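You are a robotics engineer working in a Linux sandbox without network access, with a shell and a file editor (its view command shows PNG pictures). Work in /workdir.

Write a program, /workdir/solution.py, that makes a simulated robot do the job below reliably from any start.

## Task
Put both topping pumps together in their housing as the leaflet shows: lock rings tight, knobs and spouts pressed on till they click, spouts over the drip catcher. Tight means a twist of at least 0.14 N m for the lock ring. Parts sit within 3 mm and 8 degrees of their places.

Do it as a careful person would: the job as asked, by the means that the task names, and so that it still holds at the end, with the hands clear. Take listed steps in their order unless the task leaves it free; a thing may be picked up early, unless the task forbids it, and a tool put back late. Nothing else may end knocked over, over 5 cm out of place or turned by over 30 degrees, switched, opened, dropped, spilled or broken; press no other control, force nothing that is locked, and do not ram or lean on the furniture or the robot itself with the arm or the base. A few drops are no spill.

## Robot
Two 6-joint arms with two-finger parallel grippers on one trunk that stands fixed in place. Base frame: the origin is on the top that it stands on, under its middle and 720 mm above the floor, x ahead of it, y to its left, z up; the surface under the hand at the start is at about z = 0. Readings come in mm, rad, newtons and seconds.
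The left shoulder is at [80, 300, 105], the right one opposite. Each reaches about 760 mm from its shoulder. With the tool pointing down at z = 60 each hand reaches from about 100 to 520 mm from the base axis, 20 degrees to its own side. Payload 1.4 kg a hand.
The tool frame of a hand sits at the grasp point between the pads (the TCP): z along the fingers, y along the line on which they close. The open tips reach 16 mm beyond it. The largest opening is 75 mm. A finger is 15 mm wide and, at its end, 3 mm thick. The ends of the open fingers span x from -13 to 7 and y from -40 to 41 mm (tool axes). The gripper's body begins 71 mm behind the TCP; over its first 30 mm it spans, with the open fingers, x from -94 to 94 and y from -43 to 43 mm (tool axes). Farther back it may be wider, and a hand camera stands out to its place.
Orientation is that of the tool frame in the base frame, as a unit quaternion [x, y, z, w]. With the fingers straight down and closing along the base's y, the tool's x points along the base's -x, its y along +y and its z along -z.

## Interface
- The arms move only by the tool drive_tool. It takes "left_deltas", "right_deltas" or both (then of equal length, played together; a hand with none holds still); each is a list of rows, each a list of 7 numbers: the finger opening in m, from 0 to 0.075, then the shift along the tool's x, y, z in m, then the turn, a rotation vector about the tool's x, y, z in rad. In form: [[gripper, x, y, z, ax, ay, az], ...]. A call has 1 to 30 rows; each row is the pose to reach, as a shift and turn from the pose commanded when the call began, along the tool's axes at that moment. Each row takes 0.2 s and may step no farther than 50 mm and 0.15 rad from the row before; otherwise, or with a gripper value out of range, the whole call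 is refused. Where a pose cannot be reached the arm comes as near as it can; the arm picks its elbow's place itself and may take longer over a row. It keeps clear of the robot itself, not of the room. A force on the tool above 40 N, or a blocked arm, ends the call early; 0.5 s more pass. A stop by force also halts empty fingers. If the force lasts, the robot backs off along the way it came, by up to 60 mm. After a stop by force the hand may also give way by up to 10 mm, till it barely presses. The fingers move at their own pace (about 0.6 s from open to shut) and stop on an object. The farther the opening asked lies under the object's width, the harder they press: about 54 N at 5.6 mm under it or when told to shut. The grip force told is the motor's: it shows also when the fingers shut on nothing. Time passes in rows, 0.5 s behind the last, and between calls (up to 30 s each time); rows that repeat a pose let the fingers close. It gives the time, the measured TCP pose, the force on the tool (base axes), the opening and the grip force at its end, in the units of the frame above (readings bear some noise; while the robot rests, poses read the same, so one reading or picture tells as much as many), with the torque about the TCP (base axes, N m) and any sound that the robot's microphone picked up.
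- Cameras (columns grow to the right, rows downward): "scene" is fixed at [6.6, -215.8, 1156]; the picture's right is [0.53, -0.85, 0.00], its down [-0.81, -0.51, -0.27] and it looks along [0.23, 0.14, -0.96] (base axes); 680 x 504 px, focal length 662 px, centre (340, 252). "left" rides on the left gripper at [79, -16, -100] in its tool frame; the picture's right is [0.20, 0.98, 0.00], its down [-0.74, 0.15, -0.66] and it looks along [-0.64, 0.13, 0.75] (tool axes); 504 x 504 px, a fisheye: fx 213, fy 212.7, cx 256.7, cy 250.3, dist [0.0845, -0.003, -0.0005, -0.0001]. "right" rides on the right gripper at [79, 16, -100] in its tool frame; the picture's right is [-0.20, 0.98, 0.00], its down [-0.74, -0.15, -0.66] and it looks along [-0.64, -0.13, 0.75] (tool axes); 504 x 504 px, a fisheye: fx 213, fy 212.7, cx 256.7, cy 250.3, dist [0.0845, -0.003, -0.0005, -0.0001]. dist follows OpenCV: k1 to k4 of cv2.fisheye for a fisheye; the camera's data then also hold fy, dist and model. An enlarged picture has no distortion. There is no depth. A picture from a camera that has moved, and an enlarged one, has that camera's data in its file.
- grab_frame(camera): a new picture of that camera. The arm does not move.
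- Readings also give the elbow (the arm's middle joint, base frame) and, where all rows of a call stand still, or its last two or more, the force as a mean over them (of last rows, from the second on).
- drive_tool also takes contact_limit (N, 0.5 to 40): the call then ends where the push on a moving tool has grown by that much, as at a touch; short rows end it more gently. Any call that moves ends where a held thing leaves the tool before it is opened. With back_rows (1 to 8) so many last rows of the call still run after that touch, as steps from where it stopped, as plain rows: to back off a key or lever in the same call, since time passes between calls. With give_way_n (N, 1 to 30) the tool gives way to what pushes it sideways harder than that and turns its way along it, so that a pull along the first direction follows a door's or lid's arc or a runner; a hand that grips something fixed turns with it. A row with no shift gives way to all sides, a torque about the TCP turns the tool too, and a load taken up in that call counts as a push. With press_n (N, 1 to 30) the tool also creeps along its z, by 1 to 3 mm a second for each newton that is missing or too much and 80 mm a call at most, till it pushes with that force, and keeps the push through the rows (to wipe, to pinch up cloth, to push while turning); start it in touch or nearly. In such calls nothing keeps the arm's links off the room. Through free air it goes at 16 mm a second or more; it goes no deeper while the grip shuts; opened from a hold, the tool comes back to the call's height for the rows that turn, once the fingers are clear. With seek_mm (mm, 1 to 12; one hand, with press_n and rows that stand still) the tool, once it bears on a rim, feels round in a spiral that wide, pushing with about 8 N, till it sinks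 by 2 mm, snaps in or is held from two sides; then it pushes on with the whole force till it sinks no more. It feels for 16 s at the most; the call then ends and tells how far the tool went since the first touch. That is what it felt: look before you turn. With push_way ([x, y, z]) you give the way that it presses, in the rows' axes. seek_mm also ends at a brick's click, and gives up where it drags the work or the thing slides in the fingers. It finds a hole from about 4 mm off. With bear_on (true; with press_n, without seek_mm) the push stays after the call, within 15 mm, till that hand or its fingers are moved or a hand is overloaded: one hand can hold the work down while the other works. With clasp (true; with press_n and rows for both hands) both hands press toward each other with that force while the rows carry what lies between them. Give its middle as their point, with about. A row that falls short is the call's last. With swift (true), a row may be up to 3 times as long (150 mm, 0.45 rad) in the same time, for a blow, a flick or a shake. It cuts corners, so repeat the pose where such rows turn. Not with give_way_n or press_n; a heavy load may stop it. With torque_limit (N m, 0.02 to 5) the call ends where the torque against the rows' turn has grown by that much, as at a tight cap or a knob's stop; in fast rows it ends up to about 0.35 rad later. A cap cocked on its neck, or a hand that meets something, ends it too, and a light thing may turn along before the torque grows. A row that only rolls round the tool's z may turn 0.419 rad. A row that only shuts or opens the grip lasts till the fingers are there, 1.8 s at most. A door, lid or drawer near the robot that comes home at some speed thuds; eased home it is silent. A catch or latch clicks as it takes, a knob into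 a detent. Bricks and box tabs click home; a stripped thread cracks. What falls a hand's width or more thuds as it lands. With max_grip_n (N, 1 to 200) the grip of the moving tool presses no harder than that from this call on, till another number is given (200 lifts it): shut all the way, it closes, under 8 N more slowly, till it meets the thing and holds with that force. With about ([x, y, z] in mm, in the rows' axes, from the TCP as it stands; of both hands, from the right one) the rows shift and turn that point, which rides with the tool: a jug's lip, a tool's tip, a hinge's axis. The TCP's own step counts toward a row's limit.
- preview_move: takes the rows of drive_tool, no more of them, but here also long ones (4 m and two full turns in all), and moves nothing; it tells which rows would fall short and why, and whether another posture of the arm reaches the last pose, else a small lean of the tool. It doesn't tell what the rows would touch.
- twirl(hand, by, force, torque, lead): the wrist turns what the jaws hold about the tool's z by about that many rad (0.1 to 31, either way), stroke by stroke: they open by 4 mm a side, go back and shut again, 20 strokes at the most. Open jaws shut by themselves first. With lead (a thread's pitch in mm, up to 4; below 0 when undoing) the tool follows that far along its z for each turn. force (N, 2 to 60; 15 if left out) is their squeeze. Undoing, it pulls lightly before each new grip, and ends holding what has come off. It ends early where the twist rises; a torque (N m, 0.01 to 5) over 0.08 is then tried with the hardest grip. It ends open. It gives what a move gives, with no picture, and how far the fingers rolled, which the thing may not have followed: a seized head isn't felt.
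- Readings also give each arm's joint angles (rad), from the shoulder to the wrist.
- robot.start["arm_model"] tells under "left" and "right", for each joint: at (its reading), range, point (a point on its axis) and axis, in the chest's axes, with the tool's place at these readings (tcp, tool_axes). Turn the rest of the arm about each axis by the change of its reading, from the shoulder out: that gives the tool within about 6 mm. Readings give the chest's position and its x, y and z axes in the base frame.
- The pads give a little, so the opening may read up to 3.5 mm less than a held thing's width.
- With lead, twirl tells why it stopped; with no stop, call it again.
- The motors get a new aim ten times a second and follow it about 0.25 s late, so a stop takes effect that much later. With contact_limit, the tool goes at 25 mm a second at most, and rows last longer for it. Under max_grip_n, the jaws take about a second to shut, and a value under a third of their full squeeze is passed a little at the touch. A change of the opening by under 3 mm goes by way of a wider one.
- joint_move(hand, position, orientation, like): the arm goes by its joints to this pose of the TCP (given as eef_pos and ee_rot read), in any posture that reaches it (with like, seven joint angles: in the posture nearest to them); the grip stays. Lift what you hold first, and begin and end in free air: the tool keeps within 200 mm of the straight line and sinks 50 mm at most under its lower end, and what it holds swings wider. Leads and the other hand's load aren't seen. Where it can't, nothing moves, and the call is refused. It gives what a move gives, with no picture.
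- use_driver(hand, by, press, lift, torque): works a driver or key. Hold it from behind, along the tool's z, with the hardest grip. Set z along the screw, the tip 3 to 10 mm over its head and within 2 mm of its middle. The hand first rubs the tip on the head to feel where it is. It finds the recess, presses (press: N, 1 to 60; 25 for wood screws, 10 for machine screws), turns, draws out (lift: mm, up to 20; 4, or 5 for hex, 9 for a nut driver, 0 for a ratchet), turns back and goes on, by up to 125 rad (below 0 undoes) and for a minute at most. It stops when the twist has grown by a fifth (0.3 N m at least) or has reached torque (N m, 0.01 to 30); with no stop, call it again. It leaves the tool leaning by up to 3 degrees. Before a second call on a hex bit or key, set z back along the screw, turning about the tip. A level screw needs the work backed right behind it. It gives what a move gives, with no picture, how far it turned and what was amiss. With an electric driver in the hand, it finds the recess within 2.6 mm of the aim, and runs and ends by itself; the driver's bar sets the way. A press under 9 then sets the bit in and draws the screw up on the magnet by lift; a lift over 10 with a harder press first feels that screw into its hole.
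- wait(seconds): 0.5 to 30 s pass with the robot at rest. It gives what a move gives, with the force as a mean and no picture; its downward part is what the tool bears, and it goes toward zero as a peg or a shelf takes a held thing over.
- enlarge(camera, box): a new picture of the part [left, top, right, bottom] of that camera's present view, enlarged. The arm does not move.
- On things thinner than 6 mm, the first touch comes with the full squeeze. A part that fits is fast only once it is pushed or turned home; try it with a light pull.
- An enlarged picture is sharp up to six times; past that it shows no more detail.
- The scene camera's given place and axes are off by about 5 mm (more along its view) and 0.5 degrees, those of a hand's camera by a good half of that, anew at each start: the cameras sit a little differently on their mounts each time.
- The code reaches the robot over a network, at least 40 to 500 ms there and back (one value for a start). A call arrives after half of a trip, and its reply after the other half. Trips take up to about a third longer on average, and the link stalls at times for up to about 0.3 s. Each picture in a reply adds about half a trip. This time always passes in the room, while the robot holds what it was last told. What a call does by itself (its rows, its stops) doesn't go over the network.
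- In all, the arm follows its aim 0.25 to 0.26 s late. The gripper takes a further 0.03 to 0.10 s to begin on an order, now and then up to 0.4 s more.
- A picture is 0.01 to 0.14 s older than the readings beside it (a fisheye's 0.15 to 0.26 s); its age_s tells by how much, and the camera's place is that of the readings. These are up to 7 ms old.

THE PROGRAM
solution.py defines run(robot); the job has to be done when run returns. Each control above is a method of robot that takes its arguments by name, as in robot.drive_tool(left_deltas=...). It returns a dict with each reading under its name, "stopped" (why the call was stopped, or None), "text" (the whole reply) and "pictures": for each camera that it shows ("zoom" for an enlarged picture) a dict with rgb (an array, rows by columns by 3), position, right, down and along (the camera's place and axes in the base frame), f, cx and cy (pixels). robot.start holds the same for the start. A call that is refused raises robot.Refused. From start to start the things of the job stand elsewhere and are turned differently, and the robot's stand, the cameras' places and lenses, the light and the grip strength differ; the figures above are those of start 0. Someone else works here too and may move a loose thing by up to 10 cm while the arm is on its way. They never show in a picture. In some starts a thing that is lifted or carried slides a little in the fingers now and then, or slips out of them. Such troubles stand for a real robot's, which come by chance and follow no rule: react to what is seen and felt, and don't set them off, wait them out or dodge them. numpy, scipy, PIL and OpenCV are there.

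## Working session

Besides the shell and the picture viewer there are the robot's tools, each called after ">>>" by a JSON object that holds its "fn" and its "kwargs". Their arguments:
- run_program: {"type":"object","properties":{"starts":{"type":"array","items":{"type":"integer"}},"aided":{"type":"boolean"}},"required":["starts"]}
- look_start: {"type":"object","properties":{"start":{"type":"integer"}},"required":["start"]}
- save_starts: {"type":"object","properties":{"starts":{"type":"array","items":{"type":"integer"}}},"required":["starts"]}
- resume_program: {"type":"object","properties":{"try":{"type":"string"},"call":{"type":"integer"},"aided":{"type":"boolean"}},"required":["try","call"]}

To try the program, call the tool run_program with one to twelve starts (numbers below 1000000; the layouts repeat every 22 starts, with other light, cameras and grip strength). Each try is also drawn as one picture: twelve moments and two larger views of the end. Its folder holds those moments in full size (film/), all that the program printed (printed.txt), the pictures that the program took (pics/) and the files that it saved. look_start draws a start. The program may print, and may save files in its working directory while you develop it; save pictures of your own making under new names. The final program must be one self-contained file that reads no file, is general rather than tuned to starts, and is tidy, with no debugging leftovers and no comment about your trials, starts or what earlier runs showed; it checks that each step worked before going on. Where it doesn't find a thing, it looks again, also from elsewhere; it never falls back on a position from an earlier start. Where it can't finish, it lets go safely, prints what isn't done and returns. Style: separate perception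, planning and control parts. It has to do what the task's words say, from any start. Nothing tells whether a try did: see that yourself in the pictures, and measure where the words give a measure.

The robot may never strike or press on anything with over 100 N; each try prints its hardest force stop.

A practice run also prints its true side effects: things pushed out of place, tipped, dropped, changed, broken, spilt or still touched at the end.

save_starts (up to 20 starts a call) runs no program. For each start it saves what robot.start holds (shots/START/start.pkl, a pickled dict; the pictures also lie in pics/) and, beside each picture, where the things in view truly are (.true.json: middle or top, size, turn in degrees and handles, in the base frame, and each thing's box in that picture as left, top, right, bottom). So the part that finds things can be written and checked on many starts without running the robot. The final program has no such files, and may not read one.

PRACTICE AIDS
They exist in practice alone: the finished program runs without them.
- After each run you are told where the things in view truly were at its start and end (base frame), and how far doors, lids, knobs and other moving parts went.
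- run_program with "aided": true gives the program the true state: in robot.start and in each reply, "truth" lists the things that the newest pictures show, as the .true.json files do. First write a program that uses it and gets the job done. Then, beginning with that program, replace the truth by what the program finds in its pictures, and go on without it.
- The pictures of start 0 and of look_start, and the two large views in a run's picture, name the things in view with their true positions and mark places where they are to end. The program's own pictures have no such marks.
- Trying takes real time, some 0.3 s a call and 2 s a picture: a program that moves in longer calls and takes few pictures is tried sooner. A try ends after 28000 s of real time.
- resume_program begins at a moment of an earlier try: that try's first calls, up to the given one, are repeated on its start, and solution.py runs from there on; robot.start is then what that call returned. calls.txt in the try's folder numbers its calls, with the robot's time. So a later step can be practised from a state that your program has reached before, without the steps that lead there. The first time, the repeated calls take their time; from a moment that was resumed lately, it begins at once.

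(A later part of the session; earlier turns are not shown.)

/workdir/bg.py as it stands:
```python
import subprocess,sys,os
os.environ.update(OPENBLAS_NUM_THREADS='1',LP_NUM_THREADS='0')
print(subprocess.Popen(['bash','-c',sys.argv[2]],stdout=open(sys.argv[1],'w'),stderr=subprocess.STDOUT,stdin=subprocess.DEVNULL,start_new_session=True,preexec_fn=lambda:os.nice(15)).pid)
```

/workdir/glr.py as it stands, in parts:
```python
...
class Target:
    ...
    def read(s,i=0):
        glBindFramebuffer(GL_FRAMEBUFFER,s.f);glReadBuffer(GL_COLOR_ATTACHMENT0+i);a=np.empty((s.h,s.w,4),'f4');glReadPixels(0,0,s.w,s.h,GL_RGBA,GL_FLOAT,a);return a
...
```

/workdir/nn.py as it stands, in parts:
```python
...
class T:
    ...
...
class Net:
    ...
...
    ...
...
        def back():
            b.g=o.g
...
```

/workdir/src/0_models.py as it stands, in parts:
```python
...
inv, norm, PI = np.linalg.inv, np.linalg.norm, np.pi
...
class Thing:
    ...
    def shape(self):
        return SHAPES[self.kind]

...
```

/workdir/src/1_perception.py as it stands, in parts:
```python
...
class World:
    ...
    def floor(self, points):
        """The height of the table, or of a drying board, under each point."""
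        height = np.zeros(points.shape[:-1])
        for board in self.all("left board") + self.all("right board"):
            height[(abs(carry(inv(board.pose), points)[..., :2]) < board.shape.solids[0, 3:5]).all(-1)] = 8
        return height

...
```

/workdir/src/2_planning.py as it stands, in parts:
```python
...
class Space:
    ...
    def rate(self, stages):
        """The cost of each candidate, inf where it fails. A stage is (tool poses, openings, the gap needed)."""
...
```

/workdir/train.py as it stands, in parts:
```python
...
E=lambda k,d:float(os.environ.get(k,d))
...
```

```bash
cd /workdir; tail -n 15 train1.log; ps aux --sort=-%cpu | head -5; ls
```

```text
233s it 1037 heat 3.406 err 1.450 scale 0.241 gn 153.2 w 77
466s it 2083 heat 3.308 err 1.406 scale 0.234 gn 153.5 w 82
699s it 3004 heat 3.116 err 1.342 scale 0.219 gn 153.1 w 86
933s it 3863 heat 3.004 err 1.300 scale 0.209 gn 159.1 w 86
USER       PID %CPU %MEM    VSZ   RSS TTY      STAT START   TIME COMMAND
root       676  0.4  0.0      0     0 ?        I    12:53   0:29 [kdamond.0]
__pycache__
assets
bg.py
build.py
data
dev.py
evalnet.py
fitshape.py
geo_pics.py
glenv.sh
glr.py
kin.py
kps.py
layouts.py
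mkassets.py
models.py
mont.py
nn.py
par.json
pics
rect.py
runs
shots
sol.py
solution.py
src
start0
synth.py
t_cal.py
train.py
train1.log
w1.npy
weights.txt
```

```bash
cd /workdir; cat nn.py; cat train.py; cat /tmp/dead.py; cat evalnet.py
```

```text
"tiny CNN trainer. Tensors are (N,H+1,W+1,C) with a shared zero border, inside a zero margin."
import numpy as np,ctypes as ct
from kps import K
_g.argtypes=[ct.c_int]*3+[I]*3+[ct.c_float,V,I,V,I,ct.c_float,V,I];_g.restype=None
_c=ct.CDLL(None);_c.mallopt(-3,1<<25);_c.mallopt(-1,1<<30)
def new(N,H,W,C):
    m=(W+4)*C;b=np.empty(N*H*W*C+2*m,'f4');b[:m]=0;b[-m:]=0;return b[m:-m].reshape(N,H,W,C)
def border(x): x[:,-1]=0;x[:,:,-1]=0;return x
CH=3*512;WO=WS=1;WX=0;RNG=np.random.default_rng()
def conv3(x,w,y,beta):
    N,H,W,C=x.shape;O=y.shape[3];P=N*H*W;px,pw,py=x.ctypes.data,w.ctypes.data,y.ctypes.data
    for s in range(0,P,CH):
        n=min(CH,P-s)
        for ph in range(3):
            for d in range(3): _g(101,111,111,(n-ph+2)//3,O,3*C,1.,px+4*C*(s+ph+(d-1)*W-1),3*C,pw+12*d*C*O,O,1. if d else beta,py+4*O*(s+ph),3*O)
def wgrad3(x,g,dw):
    N,H,W,C=x.shape;O=g.shape[3];P=N*H*W;px,pw,pg=x.ctypes.data,dw.ctypes.data,g.ctypes.data
    for s in range(0,P,CH):
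        n=min(CH,P-s)
        for ph in range(3):
            for d in range(3): _g(101,112,111,3*C,O,(n-ph+2)//3,1.,px+4*C*(s+ph+(d-1)*W-1),3*C,pg+4*O*(s+ph),3*O,1.,pw+12*d*C*O,O)
F=lambda x:x.reshape(-1,x.shape[-1])
def s2d(x):
    N,H,W,C=x.shape;h,w=H//2,W//2;y=new(N,h+1,w+1,4*C)
    for i in(0,1): y[:,:h,:w,i*2*C:(i+1)*2*C]=x[:,i:-1:2,:-1].reshape(N,h,w,2*C)
    return border(y)
def d2s(y):
    N,h,w,C=y.shape;h-=1;w-=1;C//=4;x=new(N,2*h+1,2*w+1,C)
    for i in(0,1): x[:,i:-1:2,:-1].reshape(N,h,w,2*C)[:]=y[:,:h,:w,i*2*C:(i+1)*2*C]
    return border(x)
class T:
    def __init__(s,v): s.v=v;s.g=None
    def acc(s,g):
        if s.g is None: s.g=g
        else: s.g+=g
SPEC=[(3,12,16),(3,64,32),(3,32,48),(1,192,64),(3,64,32),(3,32,64),(1,256,64),(3,64,48),(3,48,64),(1,256,48),(3,48,32),(3,32,48),(1,48,256),(3,64,48),(3,48,64),(1,64,256),(3,64,32),(3,32,64),(3,64,32),(3,32,64),(1,64,192),(3,48,32),(3,32,48),(1,48,96),(1,96,K),(1,96,4*K)]
SMALL={5,8,11,12,14,15,17,19,20,22};NP=sum((k*k*c+1)*o for k,c,o in SPEC)
def split(f):
    o=0;P=[]
    for k,c,n in SPEC: m=k*k*c*n;P.append((f[o:o+m].reshape(-1,n),f[o+m:o+m+n]));o+=m+n
    return P
def init(f,rng):
    for i,(w,b) in enumerate(split(f)): w[:]=rng.normal(size=w.shape)*np.sqrt(2/len(w))*(.25 if i in SMALL else .05 if i>23 else .75 if i in(2,3,6,9) else 1);b[:]=-8.5 if i==24 else 0
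ONES=np.ones(400000,'f4')
class Net:
    def __init__(s,f): s.P=split(f);s.gf=np.zeros(NP,'f4');s.G=split(s.gf);s.track=0;s.mu=[0]*len(SPEC);s.rate=[.3]*len(SPEC);s.lev=[0]*len(SPEC)
    def conv(s,x,relu=False):
        i=s.i;s.i+=1;k,C,O=SPEC[i];w,b=s.P[i];y=new(*x.v.shape[:3],O)
        if k==3: conv3(x.v,w,y,0.)
        else: np.matmul(F(x.v),w,out=F(y))
        y.reshape(-1,y.shape[2]*O)[:]+=np.tile(b,y.shape[2])
        if s.track:
            a=s.track;st=max(1,y.shape[1]//12);s.mu[i]=(1-a)*s.mu[i]+a*F(x.v[:,:-1:st,:-1:st]).mean(0)
            if relu: v=F(y[:,:-1:st,:-1:st]);s.rate[i]=(1-a)*s.rate[i]+a*(v>0).mean(0);s.lev[i]=v.std(0).mean()
        if relu: np.maximum(y,0,out=y)
        o=T(border(y))
        def back():
            g=border(o.g)
            if relu: g*=y>0
            s.G[i][1][:]+=ONES[:len(F(g))]@F(g)
            if k==3: wgrad3(x.v,g,s.G[i][0])
            else: s.G[i][0][:]+=F(x.v).T@F(g)
            if i==0: return
            d=new(*x.v.shape)
            if k==3: conv3(g,np.ascontiguousarray(w.reshape(9,C,O)[::-1].transpose(0,2,1)),d,0.)
            else: np.matmul(F(g),w.T,out=F(d))
            x.acc(d)
        s.tape.append(back);return o
    def map(s,x,f,g): o=T(f(x.v));s.tape.append(lambda:x.acc(g(o.g)));return o
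    def add(s,a,b):   # b is a fresh linear output
        b.v+=a.v;o=T(b.v)
        def back():
            b.g=o.g
            if a.g is None: a.g=new(*o.g.shape);a.g[:]=o.g
            else: a.g+=o.g
        s.tape.append(back);return o
    def features(s,x):
        s.i=0;s.tape=[];c=s.conv;res=lambda x:s.add(x,c(c(x,True)));dn=lambda x:s.map(x,s2d,d2s);up=lambda x,k:s.add(k,s.map(c(x),d2s,s2d))
        a4=c(c(dn(c(T(s2d(x)),True)),True),True);a8=res(c(dn(a4),True));a16=res(c(dn(a8),True));x=res(c(dn(a16),True))
        x=res(up(x,a16));x=res(res(up(x,a8)));x=res(up(x,a4));f=c(x,True);return f,c(f)
LUT=((np.sqrt(np.arange(256)/255+.03)-.7)*4).astype('f4')
def prep(ims):
    import cv2
    x=new(len(ims),ims[0].shape[0]+1,ims[0].shape[1]+1,3)
    for i,im in enumerate(ims): x[i,:-1,:-1]=cv2.LUT(im,LUT)
    return border(x)
def step(net,ims,Ls,masks=None,train=True):
    "labels: class,u,v,mm per px,state (1 good, 0 ignore)"
    f,h=net.features(prep(ims));z=h.v;n=np.concatenate([np.full(len(L),i) for i,L in enumerate(Ls)]).astype(int);L=np.vstack(Ls);c=L[:,0].astype(int);H=z.shape[1]-1
    pw=np.float32([(max(L_[:,4].sum(),12)/12)**-.6 for L_ in Ls]);u=(L[:,1:3]-1.5)/4;cell=np.floor(u).astype(int)[:,None]+np.array([[0,0],[1,0],[0,1],[1,1]]);cell=np.concatenate([cell,np.round(u[:,None]+RNG.normal(size=(len(u),0,2))*np.clip(1.6/L[:,3],.9,2.5)[:,None,None]).astype(int)],1);off=u[:,None]-cell;bil=(1-abs(off)).prod(-1);bil[:,4:]=0;ok=((cell>=0)&(cell<H)).all(-1)
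    g=new(*z.shape);np.negative(z,out=g);np.clip(g,-30,25,out=g);np.exp(g,out=g);g+=1;np.divide(pw[:,None,None,None],g,out=g)
    for j in np.nonzero(L[:,4]<=0)[0]: x,y=cell[j,0];r=1-int(L[j,4]);g[n[j],max(y-r,0):max(y+2+r,0),max(x-r,0):max(x+2+r,0),c[j]]=0
    if masks is not None:
        for i,m in enumerate(masks):
            if m is not None: g[i,:-1,:-1]*=m
    j,k=np.nonzero(ok&(L[:,4:5]>0));x,y=cell[j,k].T;ix=(n[j],y,x,c[j]);t=bil[j,k];w=pw[n[j]];p=1/(1+np.exp(-z[ix].clip(-30,30)));g[tuple(a[k<4] for a in ix)]=(p*w)[k<4];border(g);lh=(F(g).T@ONES[:len(F(g))]).sum()-(w*t*np.log(p/(t+1e-9))).sum()-(w*t).sum();np.subtract.at(g,ix,w*t)
    W,b=net.P[-1];ft=f.v[n[j],y,x];r=np.arange(len(j));o=(ft@W+b).reshape(-1,K,4)[r,c[j]];e=(o[:,:2]-off[j,k])*4;d=np.sqrt((e*e).sum(1)+.003);ex=np.exp(o[:,2].clip(-6,3));sg=.05+ex;es=o[:,3]-np.log(L[j,3]);w2=w*np.where(k<4,(.7*t+.075)*(.35+np.minimum(p/(t+.02),1)),WX)
    go=np.zeros((len(j),K,4),'f4');go[r,c[j]]=np.c_[WO*1.2*4*e/(d*np.sqrt(sg+.1))[:,None]*.5,WS*.4*(2/sg-d/sg**2).clip(-6/sg)*ex,WS*3*np.clip(es/.03,-1,1)]*w2[:,None];go=go.reshape(len(j),4*K)
    if train:
        net.G[-1][0][:]+=ft.T@go;net.G[-1][1][:]+=go.sum(0);h.g=g;net.tape.pop()();np.add.at(f.g,(n[j],y,x),go@W.T)
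        while net.tape: net.tape.pop()()
    return np.array([(w*t).sum(),lh,(w*t*np.log(d)).sum(),(w*t*abs(es)).sum()])
def detect(net,im,thr=.15):
    import cv2
    H,W=im.shape[:2];f,h=net.features(prep([cv2.copyMakeBorder(im,0,-H%32,0,-W%32,cv2.BORDER_REPLICATE)]));net.tape=[];p=1/(1+np.exp(-h.v[0,:-1,:-1].clip(-30,30)));s=p[1:,1:]+p[1:,:-1]+p[:-1,1:]+p[:-1,:-1]
    y,x,c=np.nonzero((s>thr)&(s==cv2.dilate(s,np.ones((3,3)))));Y=y[:,None]+[0,0,1,1];X=x[:,None]+[0,1,0,1];w=p[Y,X,c[:,None]];w/=w.sum(1)[:,None];Wt,b=net.P[-1]
    o=(f.v[0,Y,X]@Wt+b).reshape(-1,4,K,4)[np.arange(len(c)),:,c];o[...,0]+=X;o[...,1]+=Y;o=(o*w[...,None]).sum(1)
    return np.c_[c,o[:,:2]*4+1.5,np.exp(o[:,3]),s[y,x,c],.05+np.exp(o[:,2])]
import os,sys,time,glob,pickle,mmap,numpy as np,cv2,nn
cv2.setNumThreads(0)
out,secs,lr0,nproc=sys.argv[1],float(sys.argv[2]),float(sys.argv[3]),int(sys.argv[4]);start=sys.argv[5] if len(sys.argv)>5 else None;REAL=float(os.environ.get('REAL',0))
sh=np.frombuffer(mmap.mmap(-1,nn.NP*12),'f4').reshape(3,-1);Wt,M,V2=sh
if start: Wt[:]=np.load(start)
else: nn.init(Wt,np.random.default_rng(0))
me=0
for i in range(1,nproc):
    if os.fork()==0: me=i;break
rng=np.random.default_rng();U=rng.uniform;NOISE=rng.normal(size=(400,400,3)).astype('f4');NOISE=NOISE*.7+NOISE[...,:1]*.5
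def source(pat):
    pool=[]
    while 1:
        while len(pool)<5000:
            fs=glob.glob(pat)
            try: d=pickle.load(open(fs[rng.integers(len(fs))],'rb'));pool+=[d[i] for i in rng.permutation(len(d))[:max(1,len(d)//3)]]
            except Exception: pass
        i=rng.integers(len(pool));pool[i],pool[-1]=pool[-1],pool[i];j,L=pool.pop();yield cv2.cvtColor(cv2.imdecode(np.frombuffer(j,'u1'),1),cv2.COLOR_BGR2RGB),L.copy()
AUG=float(os.environ.get('AUG',1))
def aug(im,L,real=False):
    if real:
        s=np.exp(rng.normal(0,.15)) if U()<.5 else 1;a=U(0,7) if s!=1 else 0;A=s*np.array([[np.cos(a),-np.sin(a)],[np.sin(a),np.cos(a)]]);w=(L[:,4]>0)/L[:,3]**2;hw=np.array(im.shape[1::-1])
        c=L[rng.choice(len(L),p=w/w.sum()),1:3]+U(-70,70,2) if w.sum() and U()<.8 else U(0,1,2)*hw;c=np.clip(c,96,hw-96).round();t=96-A@c
        im=cv2.warpAffine(im,np.c_[A,t],(192,192),flags=cv2.INTER_CUBIC if s!=1 else cv2.INTER_NEAREST);L[:,1:3]=L[:,1:3]@A.T+t;L[:,3]/=s;L=L[(abs(L[:,1:3]-95.5)<np.where(L[:,4:5]>0,99,130)).all(1)]
    for k in(0,1):
        if U()<.5: im=cv2.flip(im,1-k);L[:,1+k]=191-L[:,1+k]
    if U()<.5: im=cv2.transpose(im);L[:,1:3]=L[:,[2,1]]
    if U()>AUG: return im,L
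    s=U(.75,1.25);im=cv2.transform(im.astype('f4'),(np.exp(rng.normal(0,.035,3)+rng.normal(0,.1))[:,None]*(s*np.eye(3)+(1-s)/3)))
    if U()<(.2 if real else .7): im=cv2.GaussianBlur(im,(0,0),U(.3,1.15))
    if U()<(.3 if real else .9): y,x=rng.integers(0,208,2);im=cv2.scaleAdd(NOISE[y:y+192,x:x+192],U(0,2)**2,im)
    if not real and U()<.8: a=U(.2,1.3);im=cv2.addWeighted(im,1+a,cv2.GaussianBlur(im,(0,0),U(.8,1.6)),-a,0)
    return cv2.convertScaleAbs(cv2.max(im,(0,0,0,0))),L
E=lambda k,d:float(os.environ.get(k,d))
class Soap:
    def __init__(s,w): s.m=np.zeros_like(w);s.v=np.zeros_like(w);s.C=[np.zeros((n,n),'f4') for n in w.shape];s.Q=None;s.t=0;s.next=5;s.n=0
    def __call__(s,g):
        s.t+=1
        for C,h in zip(s.C,(g,g.T)): C*=.993;C+=h@h.T
        if s.t>=s.next:
            s.next=s.t+min(60,s.t//2+2);Q=[np.linalg.eigh(C+1e-12*np.eye(len(C),dtype='f4'))[1] for C in s.C]
            if s.Q: s.v=((Q[0].T@s.Q[0])**2)@s.v@((s.Q[1].T@Q[1])**2)
            s.Q=Q
        s.m*=B1;s.m+=(1-B1)*g
        if not s.Q: return 0*g
        A,B=s.Q;r=A.T@g@B;s.v*=.985;s.v+=.015*r*r;s.n+=1
        return A@((A.T@s.m@B)/(np.sqrt(s.v/(1-.985**s.n))+1e-7))@B.T
B1=E('B1',.9);nn.WO,nn.WS=E('WO',1),E('WS',1);nn.WX=E('WX',0);WD=E('WD',.02);NB=int(E('NB',3))
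S=source('data/s*.pkl');R=source('data/r*.pkl');loc=Wt.copy();net=nn.Net(loc);t0=tl=time.time();it=0;acc=0;upd=np.zeros(nn.NP,'f4');UP=nn.split(upd);gn=None;opt=[Soap(np.vstack(p)) for p in UP];shared=Soap(np.zeros((97,4),'f4'))
while (x:=(time.time()-t0)/secs)<1:
    loc[:]=Wt;net.gf[:]=0;nb=NB+int(NB*x)
    for b in range(nb): net.track=max(1/(it+1),.03)*(b==0);B=[aug(*next(R),True) if U()<REAL else aug(*next(S)) for i in range(2)];acc=acc+nn.step(net,*zip(*B))
    net.mu[-1]=net.mu[-2];MU=[np.tile(m,sp[0]**2).astype('f4') for m,sp in zip(net.mu,nn.SPEC)]
    for (w,b),m in zip(net.G,MU): w-=m[:,None]*b
    g=net.gf;g/=nb;n=np.linalg.norm(g);it+=1
    if not np.isfinite(n): continue
    gn=n if gn is None else .95*gn+.05*min(n,2*gn);g*=min(1,1.5*gn/n);lr=np.float32(lr0*min(1,it/60)*min(1,(1-x)/.85+.005))
    for i,((w,b),m) in enumerate(zip(UP,MU)):
        G=np.vstack(net.G[i]);u=opt[i](G)
        if i==len(UP)-1: u=.5*u+.5*np.tile(shared(G.reshape(97,-1,4).sum(1)),nn.K)
        u*=(256/len(w))**.5;w[:]=u[:-1]+WD*net.P[i][0];b[:]=u[-1]-m@w-net.lev[i]*np.maximum(0,1-net.rate[i]/.06)*4
    Wt-=lr*upd
    if me==0 and time.time()-tl>min(secs/10.3,300):
        tl=time.time();print(f'{tl-t0:.0f}s it {it} heat {acc[1]/acc[0]:.3f} err {np.exp(acc[2]/acc[0]):.3f} scale {acc[3]/acc[0]:.3f} gn {gn:.1f} w {np.linalg.norm(Wt):.0f}',flush=True);acc=0;np.save(out,Wt)
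if me==0: np.save(out,Wt)
import sys;sys.path.insert(0,'/workdir')
import nn,numpy as np,pickle,cv2
w=np.load(sys.argv[1]);net=nn.Net(w);d=pickle.load(open('data/s11_0.pkl','rb'))[::60]
ims=[cv2.imdecode(np.frombuffer(j,'u1'),1)[...,::-1].copy() for j,L in d]
oc=net.conv
def c(x,relu=False):
    o=oc(x,relu);v=o.v[:,:-1,:-1].reshape(-1,o.v.shape[-1]);W,b=net.P[net.i-1]
    print(net.i-1,nn.SPEC[net.i-1],f'rms {np.sqrt((v*v).mean()):.2f} std {v.std(0).mean():.2f} w {np.sqrt((W*W).sum(0).mean()):.2f} b {b.mean():.2f}',f'act {(v>0).mean():.2f} dead {((v>0).mean(0)<.001).mean():.2f}' if relu else '');return o
net.conv=c;net.features(nn.prep(ims));print(np.sqrt((net.P[-1][0]**2).sum(0).mean()))
import sys,nn,numpy as np,pickle,cv2
from kps import CLS
net=nn.Net(np.load(sys.argv[1]));d=pickle.load(open('data/val.pkl','rb'))[::2];R=[];fp=0
for j,L in d:
    D=nn.detect(net,cv2.imdecode(np.frombuffer(j,'u1'),1)[...,::-1].copy(),.3)
    for l in L[(L[:,4]>0)&(L[:,3]<1.6)&(abs(L[:,1:3]-96)<88).all(1)]:
        m=D[D[:,0]==l[0]];e=np.linalg.norm(m[:,1:3]-l[1:3],axis=1);R.append((l[0],e.min() if len(e) else 99))
    for m in D: l=L[L[:,0]==m[0]];fp+=not(np.linalg.norm(l[:,1:3]-m[1:3],axis=1)<6).any()
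a=sum(nn.step(net,[cv2.imdecode(np.frombuffer(j,'u1'),1)[...,::-1].copy()],[L],train=False) for j,L in d);print((a[1]/a[0]).round(3),np.exp(a[2]/a[0]).round(3),(a[3]/a[0]).round(3),end=' ')
R=np.array(R);ok=R[:,1]<5;print('recall',ok.mean().round(3),'median',np.median(R[ok,1]).round(3),'fp/pic',fp/len(d))
if len(sys.argv)>2: print('; '.join(f"{c} {ok[R[:,0]==i].mean():.2f} {np.median(R[ok&(R[:,0]==i),1]):.2f}" for i,c in enumerate(CLS)))
```

```bash
cd /workdir; tail -n 3 train1.log; kill -- -2866; cp nn.py nn_old.py; cp train.py train_old.py; cp w1.npy w1_old.npy
python3 - <<'E'
s=open('nn.py').read()
s=s.replace("(1,48,96),(1,96,K),(1,96,4*K)]","(1,48,96),(1,64,K),(1,96,K),(1,96,4*K)]")
s=s.replace("b[:]=-8.5 if i==24 else 0","b[:]=-8.5 if i==25 else -5.7 if i==24 else 0")
s=s.replace(".75 if i in(2,3,6,9) else 1",".75 if i in(2,3) else .6 if i in(6,9) else 1")
s=s.replace("""    def conv(s,x,relu=False):
        i=s.i;s.i+=1;k,C,O""","""    def conv(s,x,relu=False,i=None):
        if i is None: i=s.i;s.i+=1
        k,C,O""")
s=s.replace("""    def features(s,x):""","""    def norm(s,x):
        if not LN: return x
        v=x.v;C=v.shape[-1];r=(1/np.sqrt(np.einsum('...c,...c',v,v)/C+np.float32(.05)))[...,None];y=new(*v.shape);np.multiply(v,r,out=y);o=T(y)
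        def back():
            g=o.g;g-=y*(np.einsum('...c,...c',g,y)/C)[...,None];g*=r;x.acc(g)
        s.tape.append(back);return o
    def features(s,x):""")
s=s.replace("res=lambda x:s.add(x,c(c(x,True)))","res=lambda x,n=s.norm:s.add(x,c(c(n(x),True)))")
s=s.replace("a8=res(c(dn(a4),True));a16=res(c(dn(a8),True));x=res(c(dn(a16),True))","a8=res(c(dn(a4)));a16=res(c(dn(a8)));x=res(c(dn(a16)))")
s=s.replace("x=res(up(x,a16));x=res(res(up(x,a8)));x=res(up(x,a4));f=c(x,True);return f,c(f)","x=res(up(x,a16));s.aux=c(x,i=24);x=res(res(up(x,a8)));x=res(up(x,a4),lambda x:x);f=c(x,True);return f,c(f,i=25)")
s=s.replace("CH=3*512;","import os;LN=int(os.environ.get('LN',1));AUX=.5;CH=3*512;")
s=s.replace("""    if train:
""","""    za=net.aux.v;ua=(L[:,1:3]-7.5)/16;ca=np.floor(ua).astype(int)[:,None]+np.array([[0,0],[1,0],[0,1],[1,1]]);ba=(1-abs(ua[:,None]-ca)).prod(-1);ja,ka=np.nonzero(((ca>=0)&(ca<za.shape[1]-1)).all(-1));ia=(n[ja],ca[ja,ka,1],ca[ja,ka,0],c[ja]);good=L[ja,4]>0
    ta=np.zeros(za.shape,'f4');np.add.at(ta,ia,ba[ja,ka]*good);ga=new(*za.shape);pa=1/(1+np.exp(-za.clip(-25,25)));ga[:]=(pa-ta.clip(0,1))*pw[:,None,None,None]*AUX;ib=tuple(a[~good] for a in ia);ga[ib]=np.minimum(ga[ib],0)
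    if masks is not None:
        for i,m in enumerate(masks):
            if m is not None: ga[i]=0
    net.aux.g=border(ga);la=(border(pa-ta-ta*np.log(pa/(ta+1e-9))).sum((1,2,3))*pw).sum()
    if train:
""")
s=s.replace("(w*t*abs(es)).sum()])","(w*t*abs(es)).sum(),la])")
open('nn.py','w').write(s)
s=open('train.py').read()
s=s.replace("1-net.rate[i]/.06)*4","1-net.rate[i]/HOM)*4").replace("B1=E('B1',.9);","HOM=E('HOM',.15);AUX=E('AUX',.5);B1=E('B1',.9);")
s=s.replace("loc[:]=Wt;net.gf[:]=0;","loc[:]=Wt;net.gf[:]=0;nn.AUX=AUX*max(.1,1-1.5*x);")
s=s.replace("scale {acc[3]/acc[0]:.3f}","scale {acc[3]/acc[0]:.3f} aux {acc[4]/acc[0]:.3f}")
open('train.py','w').write(s)
E
export OPENBLAS_NUM_THREADS=1
python3 bg.py ta.log 'LN=0 WO=1.3 WS=.6 NB=4 python3 train.py /tmp/wa.npy 900 0.002 1'
python3 bg.py tb.log 'LN=1 WO=1.3 WS=.6 NB=4 python3 train.py /tmp/wb.npy 900 0.002 1'
sleep 5; cat ta.log tb.log; cat src/0_models.py
```

```text
933s it 3863 heat 3.004 err 1.300 scale 0.209 gn 159.1 w 86
1166s it 4620 heat 2.858 err 1.252 scale 0.197 gn 146.8 w 88
1399s it 5280 heat 2.774 err 1.217 scale 0.186 gn 158.1 w 86
3086
3088
"""Puts two topping pumps together in their housing.

The file has five parts:
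  MODELS      rigid motions, the arms' kinematics and the shapes of the things
  PERCEPTION  a small network finds marks (corners, tips, mouths) in each picture; one adjustment over
              all pictures places the things and calibrates the cameras and the arms
  PLANNING    grasps, set-downs for a new grip, and paths that keep clear of everything
  CONTROL     the calls to the robot
  TASK        the leaflet's steps, each one checked before the next
The network's weights stand at the end. Lengths are in mm and angles in rad.
"""
import base64
import heapq
import lzma
from dataclasses import dataclass, field
from functools import cache

import cv2
import numpy as np
from scipy.linalg import block_diag
from scipy.spatial.transform import Rotation

# ======================================================================================================
# MODELS
# ======================================================================================================

inv, norm, PI = np.linalg.inv, np.linalg.norm, np.pi
X, Y, Z = 0, 1, 2
UP = np.array([0.0, 0.0, 1.0])


def unit(v):
    return v / (norm(v, axis=-1, keepdims=True) + 1e-12)


def rigid(rotation=np.eye(3), position=(0, 0, 0)):
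    """A 4 x 4 pose, or a stack of them."""
    rotation, position = np.asarray(rotation), np.asarray(position)
    pose = np.zeros(np.broadcast_shapes(rotation.shape[:-2], position.shape[:-1]) + (4, 4))
    pose[..., :3, :3], pose[..., :3, 3], pose[..., 3, 3] = rotation, position, 1
    return pose


def shift(x=0.0, y=0.0, z=0.0):
    return rigid(position=np.stack(np.broadcast_arrays(x, y, z), -1))


def turn(axis, angle):
    pose = rigid(position=np.zeros(np.shape(angle) + (3,)))
    i, j = (axis + 1) % 3, (axis + 2) % 3
    pose[..., i, i] = pose[..., j, j] = np.cos(angle)
    pose[..., j, i], pose[..., i, j] = np.sin(angle), -np.sin(angle)
    return pose


def to_pose(step):
    """The pose for a shift and a rotation vector, six numbers in all."""
    return rigid(Rotation.from_rotvec(step[..., 3:]).as_matrix(), step[..., :3])


def to_step(pose):
    return np.concatenate([pose[..., :3, 3], Rotation.from_matrix(pose[..., :3, :3]).as_rotvec()], -1)


def nudged(pose, step):
    """The pose after a step in base axes, turning about its own origin."""
    return rigid(to_pose(step)[..., :3, :3] @ pose[:3, :3], pose[:3, 3] + step[..., :3])


def step_between(start, end):
    """The step for which nudged(start, step) is end."""
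    return to_step(rigid(end[..., :3, :3] @ start[:3, :3].T, end[..., :3, 3] - start[:3, 3]))


def carry(pose, points):
    """Points (n x 3) taken through a pose, or through each of a stack."""
    return points @ np.swapaxes(pose[..., :3, :3], -1, -2) + pose[..., None, :3, 3]


def levelling(direction):
    """The shortest turn that brings a direction upright."""
    axis = np.cross(direction, UP) + [1e-9, 0, 0]
    return to_pose(np.r_[0, 0, 0, axis / norm(axis) * np.arctan2(norm(axis), direction[Z])])


def lean(pose):
    """The angle between a pose's z and the vertical."""
    return np.arccos(np.clip(pose[..., Z, Z], -1, 1))


# ---- The arms

HANDS = ("left", "right")
OTHER = {"left": "right", "right": "left"}
MIRROR = {"left": -1, "right": 1}
SHOULDER = {"left": np.array([60, 300, 105.1]), "right": np.array([60, -300, 105.1])}
LINKS = [(Y, (20, 0, 0)), (Y, (0, 0, 264)), (Y, (-60, 0, 245)), (X, (0, 0, 74)), (Z, (0, 0, 0))]
WRIST_TO_TCP = np.array([44, 0, 166.35])
JOINT_RANGE = {"left": np.array([[-3.02, -1.536, 0.035, -1.536, -1.536, -2.059],
                                 [2.58, 2.059, 3.054, 1.536, 1.536, 2.059]]),
               "right": np.array([[-2.58, -1.536, 0.035, -1.536, -1.536, -2.059],
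                                  [3.02, 2.059, 3.054, 1.536, 1.536, 2.059]])}


def mirrored(hand, joints):
    """Joint angles of the right arm, or their mirror image for the left one."""
    side = MIRROR[hand]
    return np.asarray(joints, float) * [side, 1, 1, 1, side, side]


def link_poses(hand, joints):
    """The poses of the six links and of the tool."""
    poses = [shift(*SHOULDER[hand]) @ turn(Z, joints[..., 0])]
    for i, (axis, offset) in enumerate(LINKS, 1):
        poses.append(poses[-1] @ shift(*offset) @ turn(axis, joints[..., i]))
    return poses + [poses[-1] @ shift(*WRIST_TO_TCP)]


def tool_pose(hand, joints):
    return link_poses(hand, joints)[-1]


def solve_joints(hand, tool):
    """Joint angles for tool poses, with the elbow up; NaN beyond reach."""
    wrist = tool[..., :3, 3] - tool[..., :3, :3] @ WRIST_TO_TCP - SHOULDER[hand]
    swing = np.arctan2(wrist[..., Y], wrist[..., X])
    local = turn(Z, -swing) @ tool
    pitch = np.arctan2(local[..., X, Z], local[..., Z, Z]) % (2 * PI)
    out = np.hypot(wrist[..., X], wrist[..., Y]) - 20 - 74 * np.sin(pitch)
    up = wrist[..., Z] - 74 * np.cos(pitch)
    upper, fore = 264, np.hypot(245, 60)
    with np.errstate(invalid="ignore"):
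        bend = np.arccos((out ** 2 + up ** 2 - upper ** 2 - fore ** 2) / (2 * upper * fore))
    shoulder = np.arctan2(out, up) - np.arctan2(fore * np.sin(bend), upper + fore * np.cos(bend))
    elbow = bend + np.arctan2(60, 245)
    return np.stack([swing, shoulder, elbow, pitch - shoulder - elbow, np.arcsin(np.clip(-local[..., Y, Z], -1, 1)),
                     np.arctan2(local[..., Y, X], local[..., Y, Y])], -1)


def joint_room(hand, joints):
    """How far the tightest joint is from the end of its range; below zero where it is out of reach."""
    low, high = JOINT_RANGE[hand]
    return np.nan_to_num(np.minimum(joints - low, high - joints).min(-1), nan=-1)


# ---- The things. Each has its origin at its foot and z up; the front (tray, socket, nozzle) is at -y.

def block(x0, x1, y0, y1, z0, z1, rounding=0.0):
    """A solid: its middle, its half sizes and the radius of its upright edges."""
    return [(x0 + x1) / 2, (y0 + y1) / 2, (z0 + z1) / 2, abs(x1 - x0) / 2, (y1 - y0) / 2, (z1 - z0) / 2, rounding]


def post(radius, z0, z1, x=0.0, y=0.0):
    return block(x - radius, x + radius, y - radius, y + radius, z0, z1, radius)


def corners(name, x, ys, z):
    return [(name, (side * x, y, z)) for side in (-1, 1) for y in ys]


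MARKS = ["ball", "spring end", "rod tip", "piston", "ring top", "ring foot", "brown cap", "knob foot", "red cap",
         "stub", "collar", "first bend", "second bend", "nozzle", "neck", "socket", "barrel foot", "lid front",
         "lid back", "jar rim", "jar foot", "catcher corner", "outer corner", "inner corner", "tray corner",
         "brown label", "red label", "board corner", "cup", "ball seat", "spring peg", "plunger seat", "spout seat",
         "spout rest", "step 1", "step 4", "step 7", "step 10", "plan view", "fingertip"]


class Shape:
    """A kind of thing: the marks seen on it, its solids, and the directions that are up when it rests.

    symmetry tells how many turns about z look alike (0: all). A flat thing never leaves the table's plane."""

    def __init__(self, count, marks, solids, rests=((0, 0, 1),), symmetry=1, flat=False):
        self.count, self.symmetry, self.flat = count, symmetry, flat
        self.mark_ids = np.array([MARKS.index(name) for name, _ in marks])
        self.marks = np.array([point for _, point in marks], float)
        self.solids = np.array(solids, float)
        self.rests = unit(np.array(rests, float))
        around = turn(Z, (np.arange(16) + 0.01) * PI / 8)[:, :2, X]
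        self.hull = np.vstack([s[:3] + np.c_[np.sign(around) * (s[3:5] - s[6]) + around * s[6], np.full(16, z)]
                               for s in self.solids for z in (-s[5], s[5])])
        self.middle = (self.hull.min(0) + self.hull.max(0)) / 2
        self.radius = norm(self.hull - self.middle, axis=1).max()

    def nearest_rest(self, pose):
        """The resting direction that is most nearly up at this pose, in base axes."""
        rests = self.rests
        if self.symmetry == 0:
            rests = carry(turn(Z, np.arctan2(pose[Z, Y], pose[Z, X])), rests)
        rests = rests @ pose[:3, :3].T
        return rests[rests[:, Z].argmax()]


def board_shape(side):
    holders = [("cup", -48, 91, 22, 30), ("ball seat", -88, -112, 9, 12), ("spring peg", -34, -112, 8, 24),
               ("plunger seat", 26, -112, 18, 13), ("spout seat", 88, -48, 10, 20), ("spout rest", 88, -110, 13, 43)]
    return Shape(1, corners("board corner", 109, (-139, 139), 7.5) + [(n, (side * x, y, z)) for n, x, y, _, z in holders],
                 [block(-110, 110, -140, 140, 0, 8)] + [post(r, 8, z + 1, side * x, y) for _, x, y, r, z in holders],
                 flat=True)


def knob_shape(cap):
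    return Shape(1, [(cap, (0, 0, 26)), ("knob foot", (0, 0, 0))], [post(9, 0, 12), post(18, 12, 25)],
                 rests=[(0, 0, 1), (1, 0, 0), (0, 0, -1)], symmetry=0)


SHAPES = {
    "housing": Shape(1, corners("outer corner", 100, (-33.7, 99), 82) + corners("inner corner", 82.2, (-24, 88.9), 82)
                     + corners("tray corner", 100, (-99,), 10.7)
                     + [("brown label", (-51.9, -34, 57.1)), ("red label", (51.9, -34, 57.1))],
                     [block(-100, 100, -33.7, 99, 0, 82), block(-100, 100, -99, -33.7, 0, 10.7)], flat=True),
    "left board": board_shape(-1),
    "right board": board_shape(1),
    "leaflet": Shape(1, [("step 1", (-201.4, 76, 236.9)), ("step 4", (201.4, 76, 236.9)), ("step 7", (2, 19.8, 159.6)),
                         ("step 10", (-99.3, -37.2, 81.4)), ("plan view", (103.4, -35.5, 83.7))],
                     [block(-212, 212, -97 + z * 0.728, 100, 0, z + 12) for z in range(0, 265, 12)], flat=True),
    "jar": Shape(2, corners("jar rim", 27.3, (-53.3, 53.3), 100) + corners("jar foot", 27.5, (-53.7, 53.7), 0.5),
                 [block(-29, 29, -55, 55, 0, 100, 3.5)], rests=[(0, 0, 1), (1, 0, 0), (-1, 0, 0)], symmetry=2),
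    "body": Shape(2, [("neck", (0, 0, 114)), ("socket", (0, -54.3, 102)), ("barrel foot", (0, 0, 0))]
                  + corners("lid front", 31, (-73.1,), 90.5) + corners("lid back", 31, (41,), 90.5),
                  [post(16.7, 0, 114), block(-31, 31, -73.1, 41, 88, 90.5), block(-26, 26, -68, 36, 81, 88),
                   post(9.4, 90, 102, y=-54.3), block(-4.5, 4.5, -59, 0, 37, 81)]),
    "ball": Shape(2, [("ball", (0, 0, 8))], [post(5, 0, 16), post(8, 3, 13)], symmetry=0),
    "spring": Shape(2, [("spring end", (0, 0, 1)), ("spring end", (0, 0, 69))], [post(11.8, 0, 70)],
                    rests=[(0, 0, 1), (1, 0, 0)], symmetry=0),
    "plunger": Shape(2, [("rod tip", (0, 0, 84)), ("piston", (0, 0, 11.8))], [post(12.5, 0, 12), post(5, 12, 84)],
                     rests=[(0, 0, 1), (1, 0, -0.105)], symmetry=0),
    "ring": Shape(2, [("ring top", (0, 0, 17.6)), ("ring foot", (0, 0, 0))], [post(23.5, 0, 17.6)],
                  rests=[(0, 0, 1), (1, 0, 0), (0, 0, -1)], symmetry=0),
    "brown knob": knob_shape("brown cap"),
    "red knob": knob_shape("red cap"),
    "spout": Shape(2, [("stub", (0, 0, 0)), ("collar", (0, 0, 17.6)), ("first bend", (0, 0, 48.3)),
                       ("second bend", (0, -62.1, 48.3)), ("nozzle", (0, -62.1, 29.2))],
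                   [post(4.5, 0, 11), post(8.5, 10.6, 24.6), post(6, 24, 48), block(-6, 6, -63, 1, 42.3, 54.3),
                    post(6, 29.2, 48, y=-62.1)], rests=[(1, 0.01, -0.1), (-1, 0.01, -0.1)]),
    "catcher": Shape(1, corners("catcher corner", 88.3, (-24.3, 24.3), 19), [block(-90, 90, -26, 26, 0, 19, 4)],
                     symmetry=2),
}


@dataclass(eq=False)
class Thing:
    kind: str
    pose: np.ndarray
    since: int = 0               # the first picture that shows it where it is now
    belief: tuple = None         # (pose, spread): what is known of its place without pictures
    fitted: bool = False         # it has been put into the housing
    hand: str = None             # the hand that holds it
    in_hand: np.ndarray = None   # its pose in that hand's tool frame
    failed_grasps: list = field(default_factory=list)

    @property
    def shape(self):
        return SHAPES[self.kind]

    @property
    def middle(self):
        return self.pose[:3, :3] @ self.shape.middle + self.pose[:3, 3]
```

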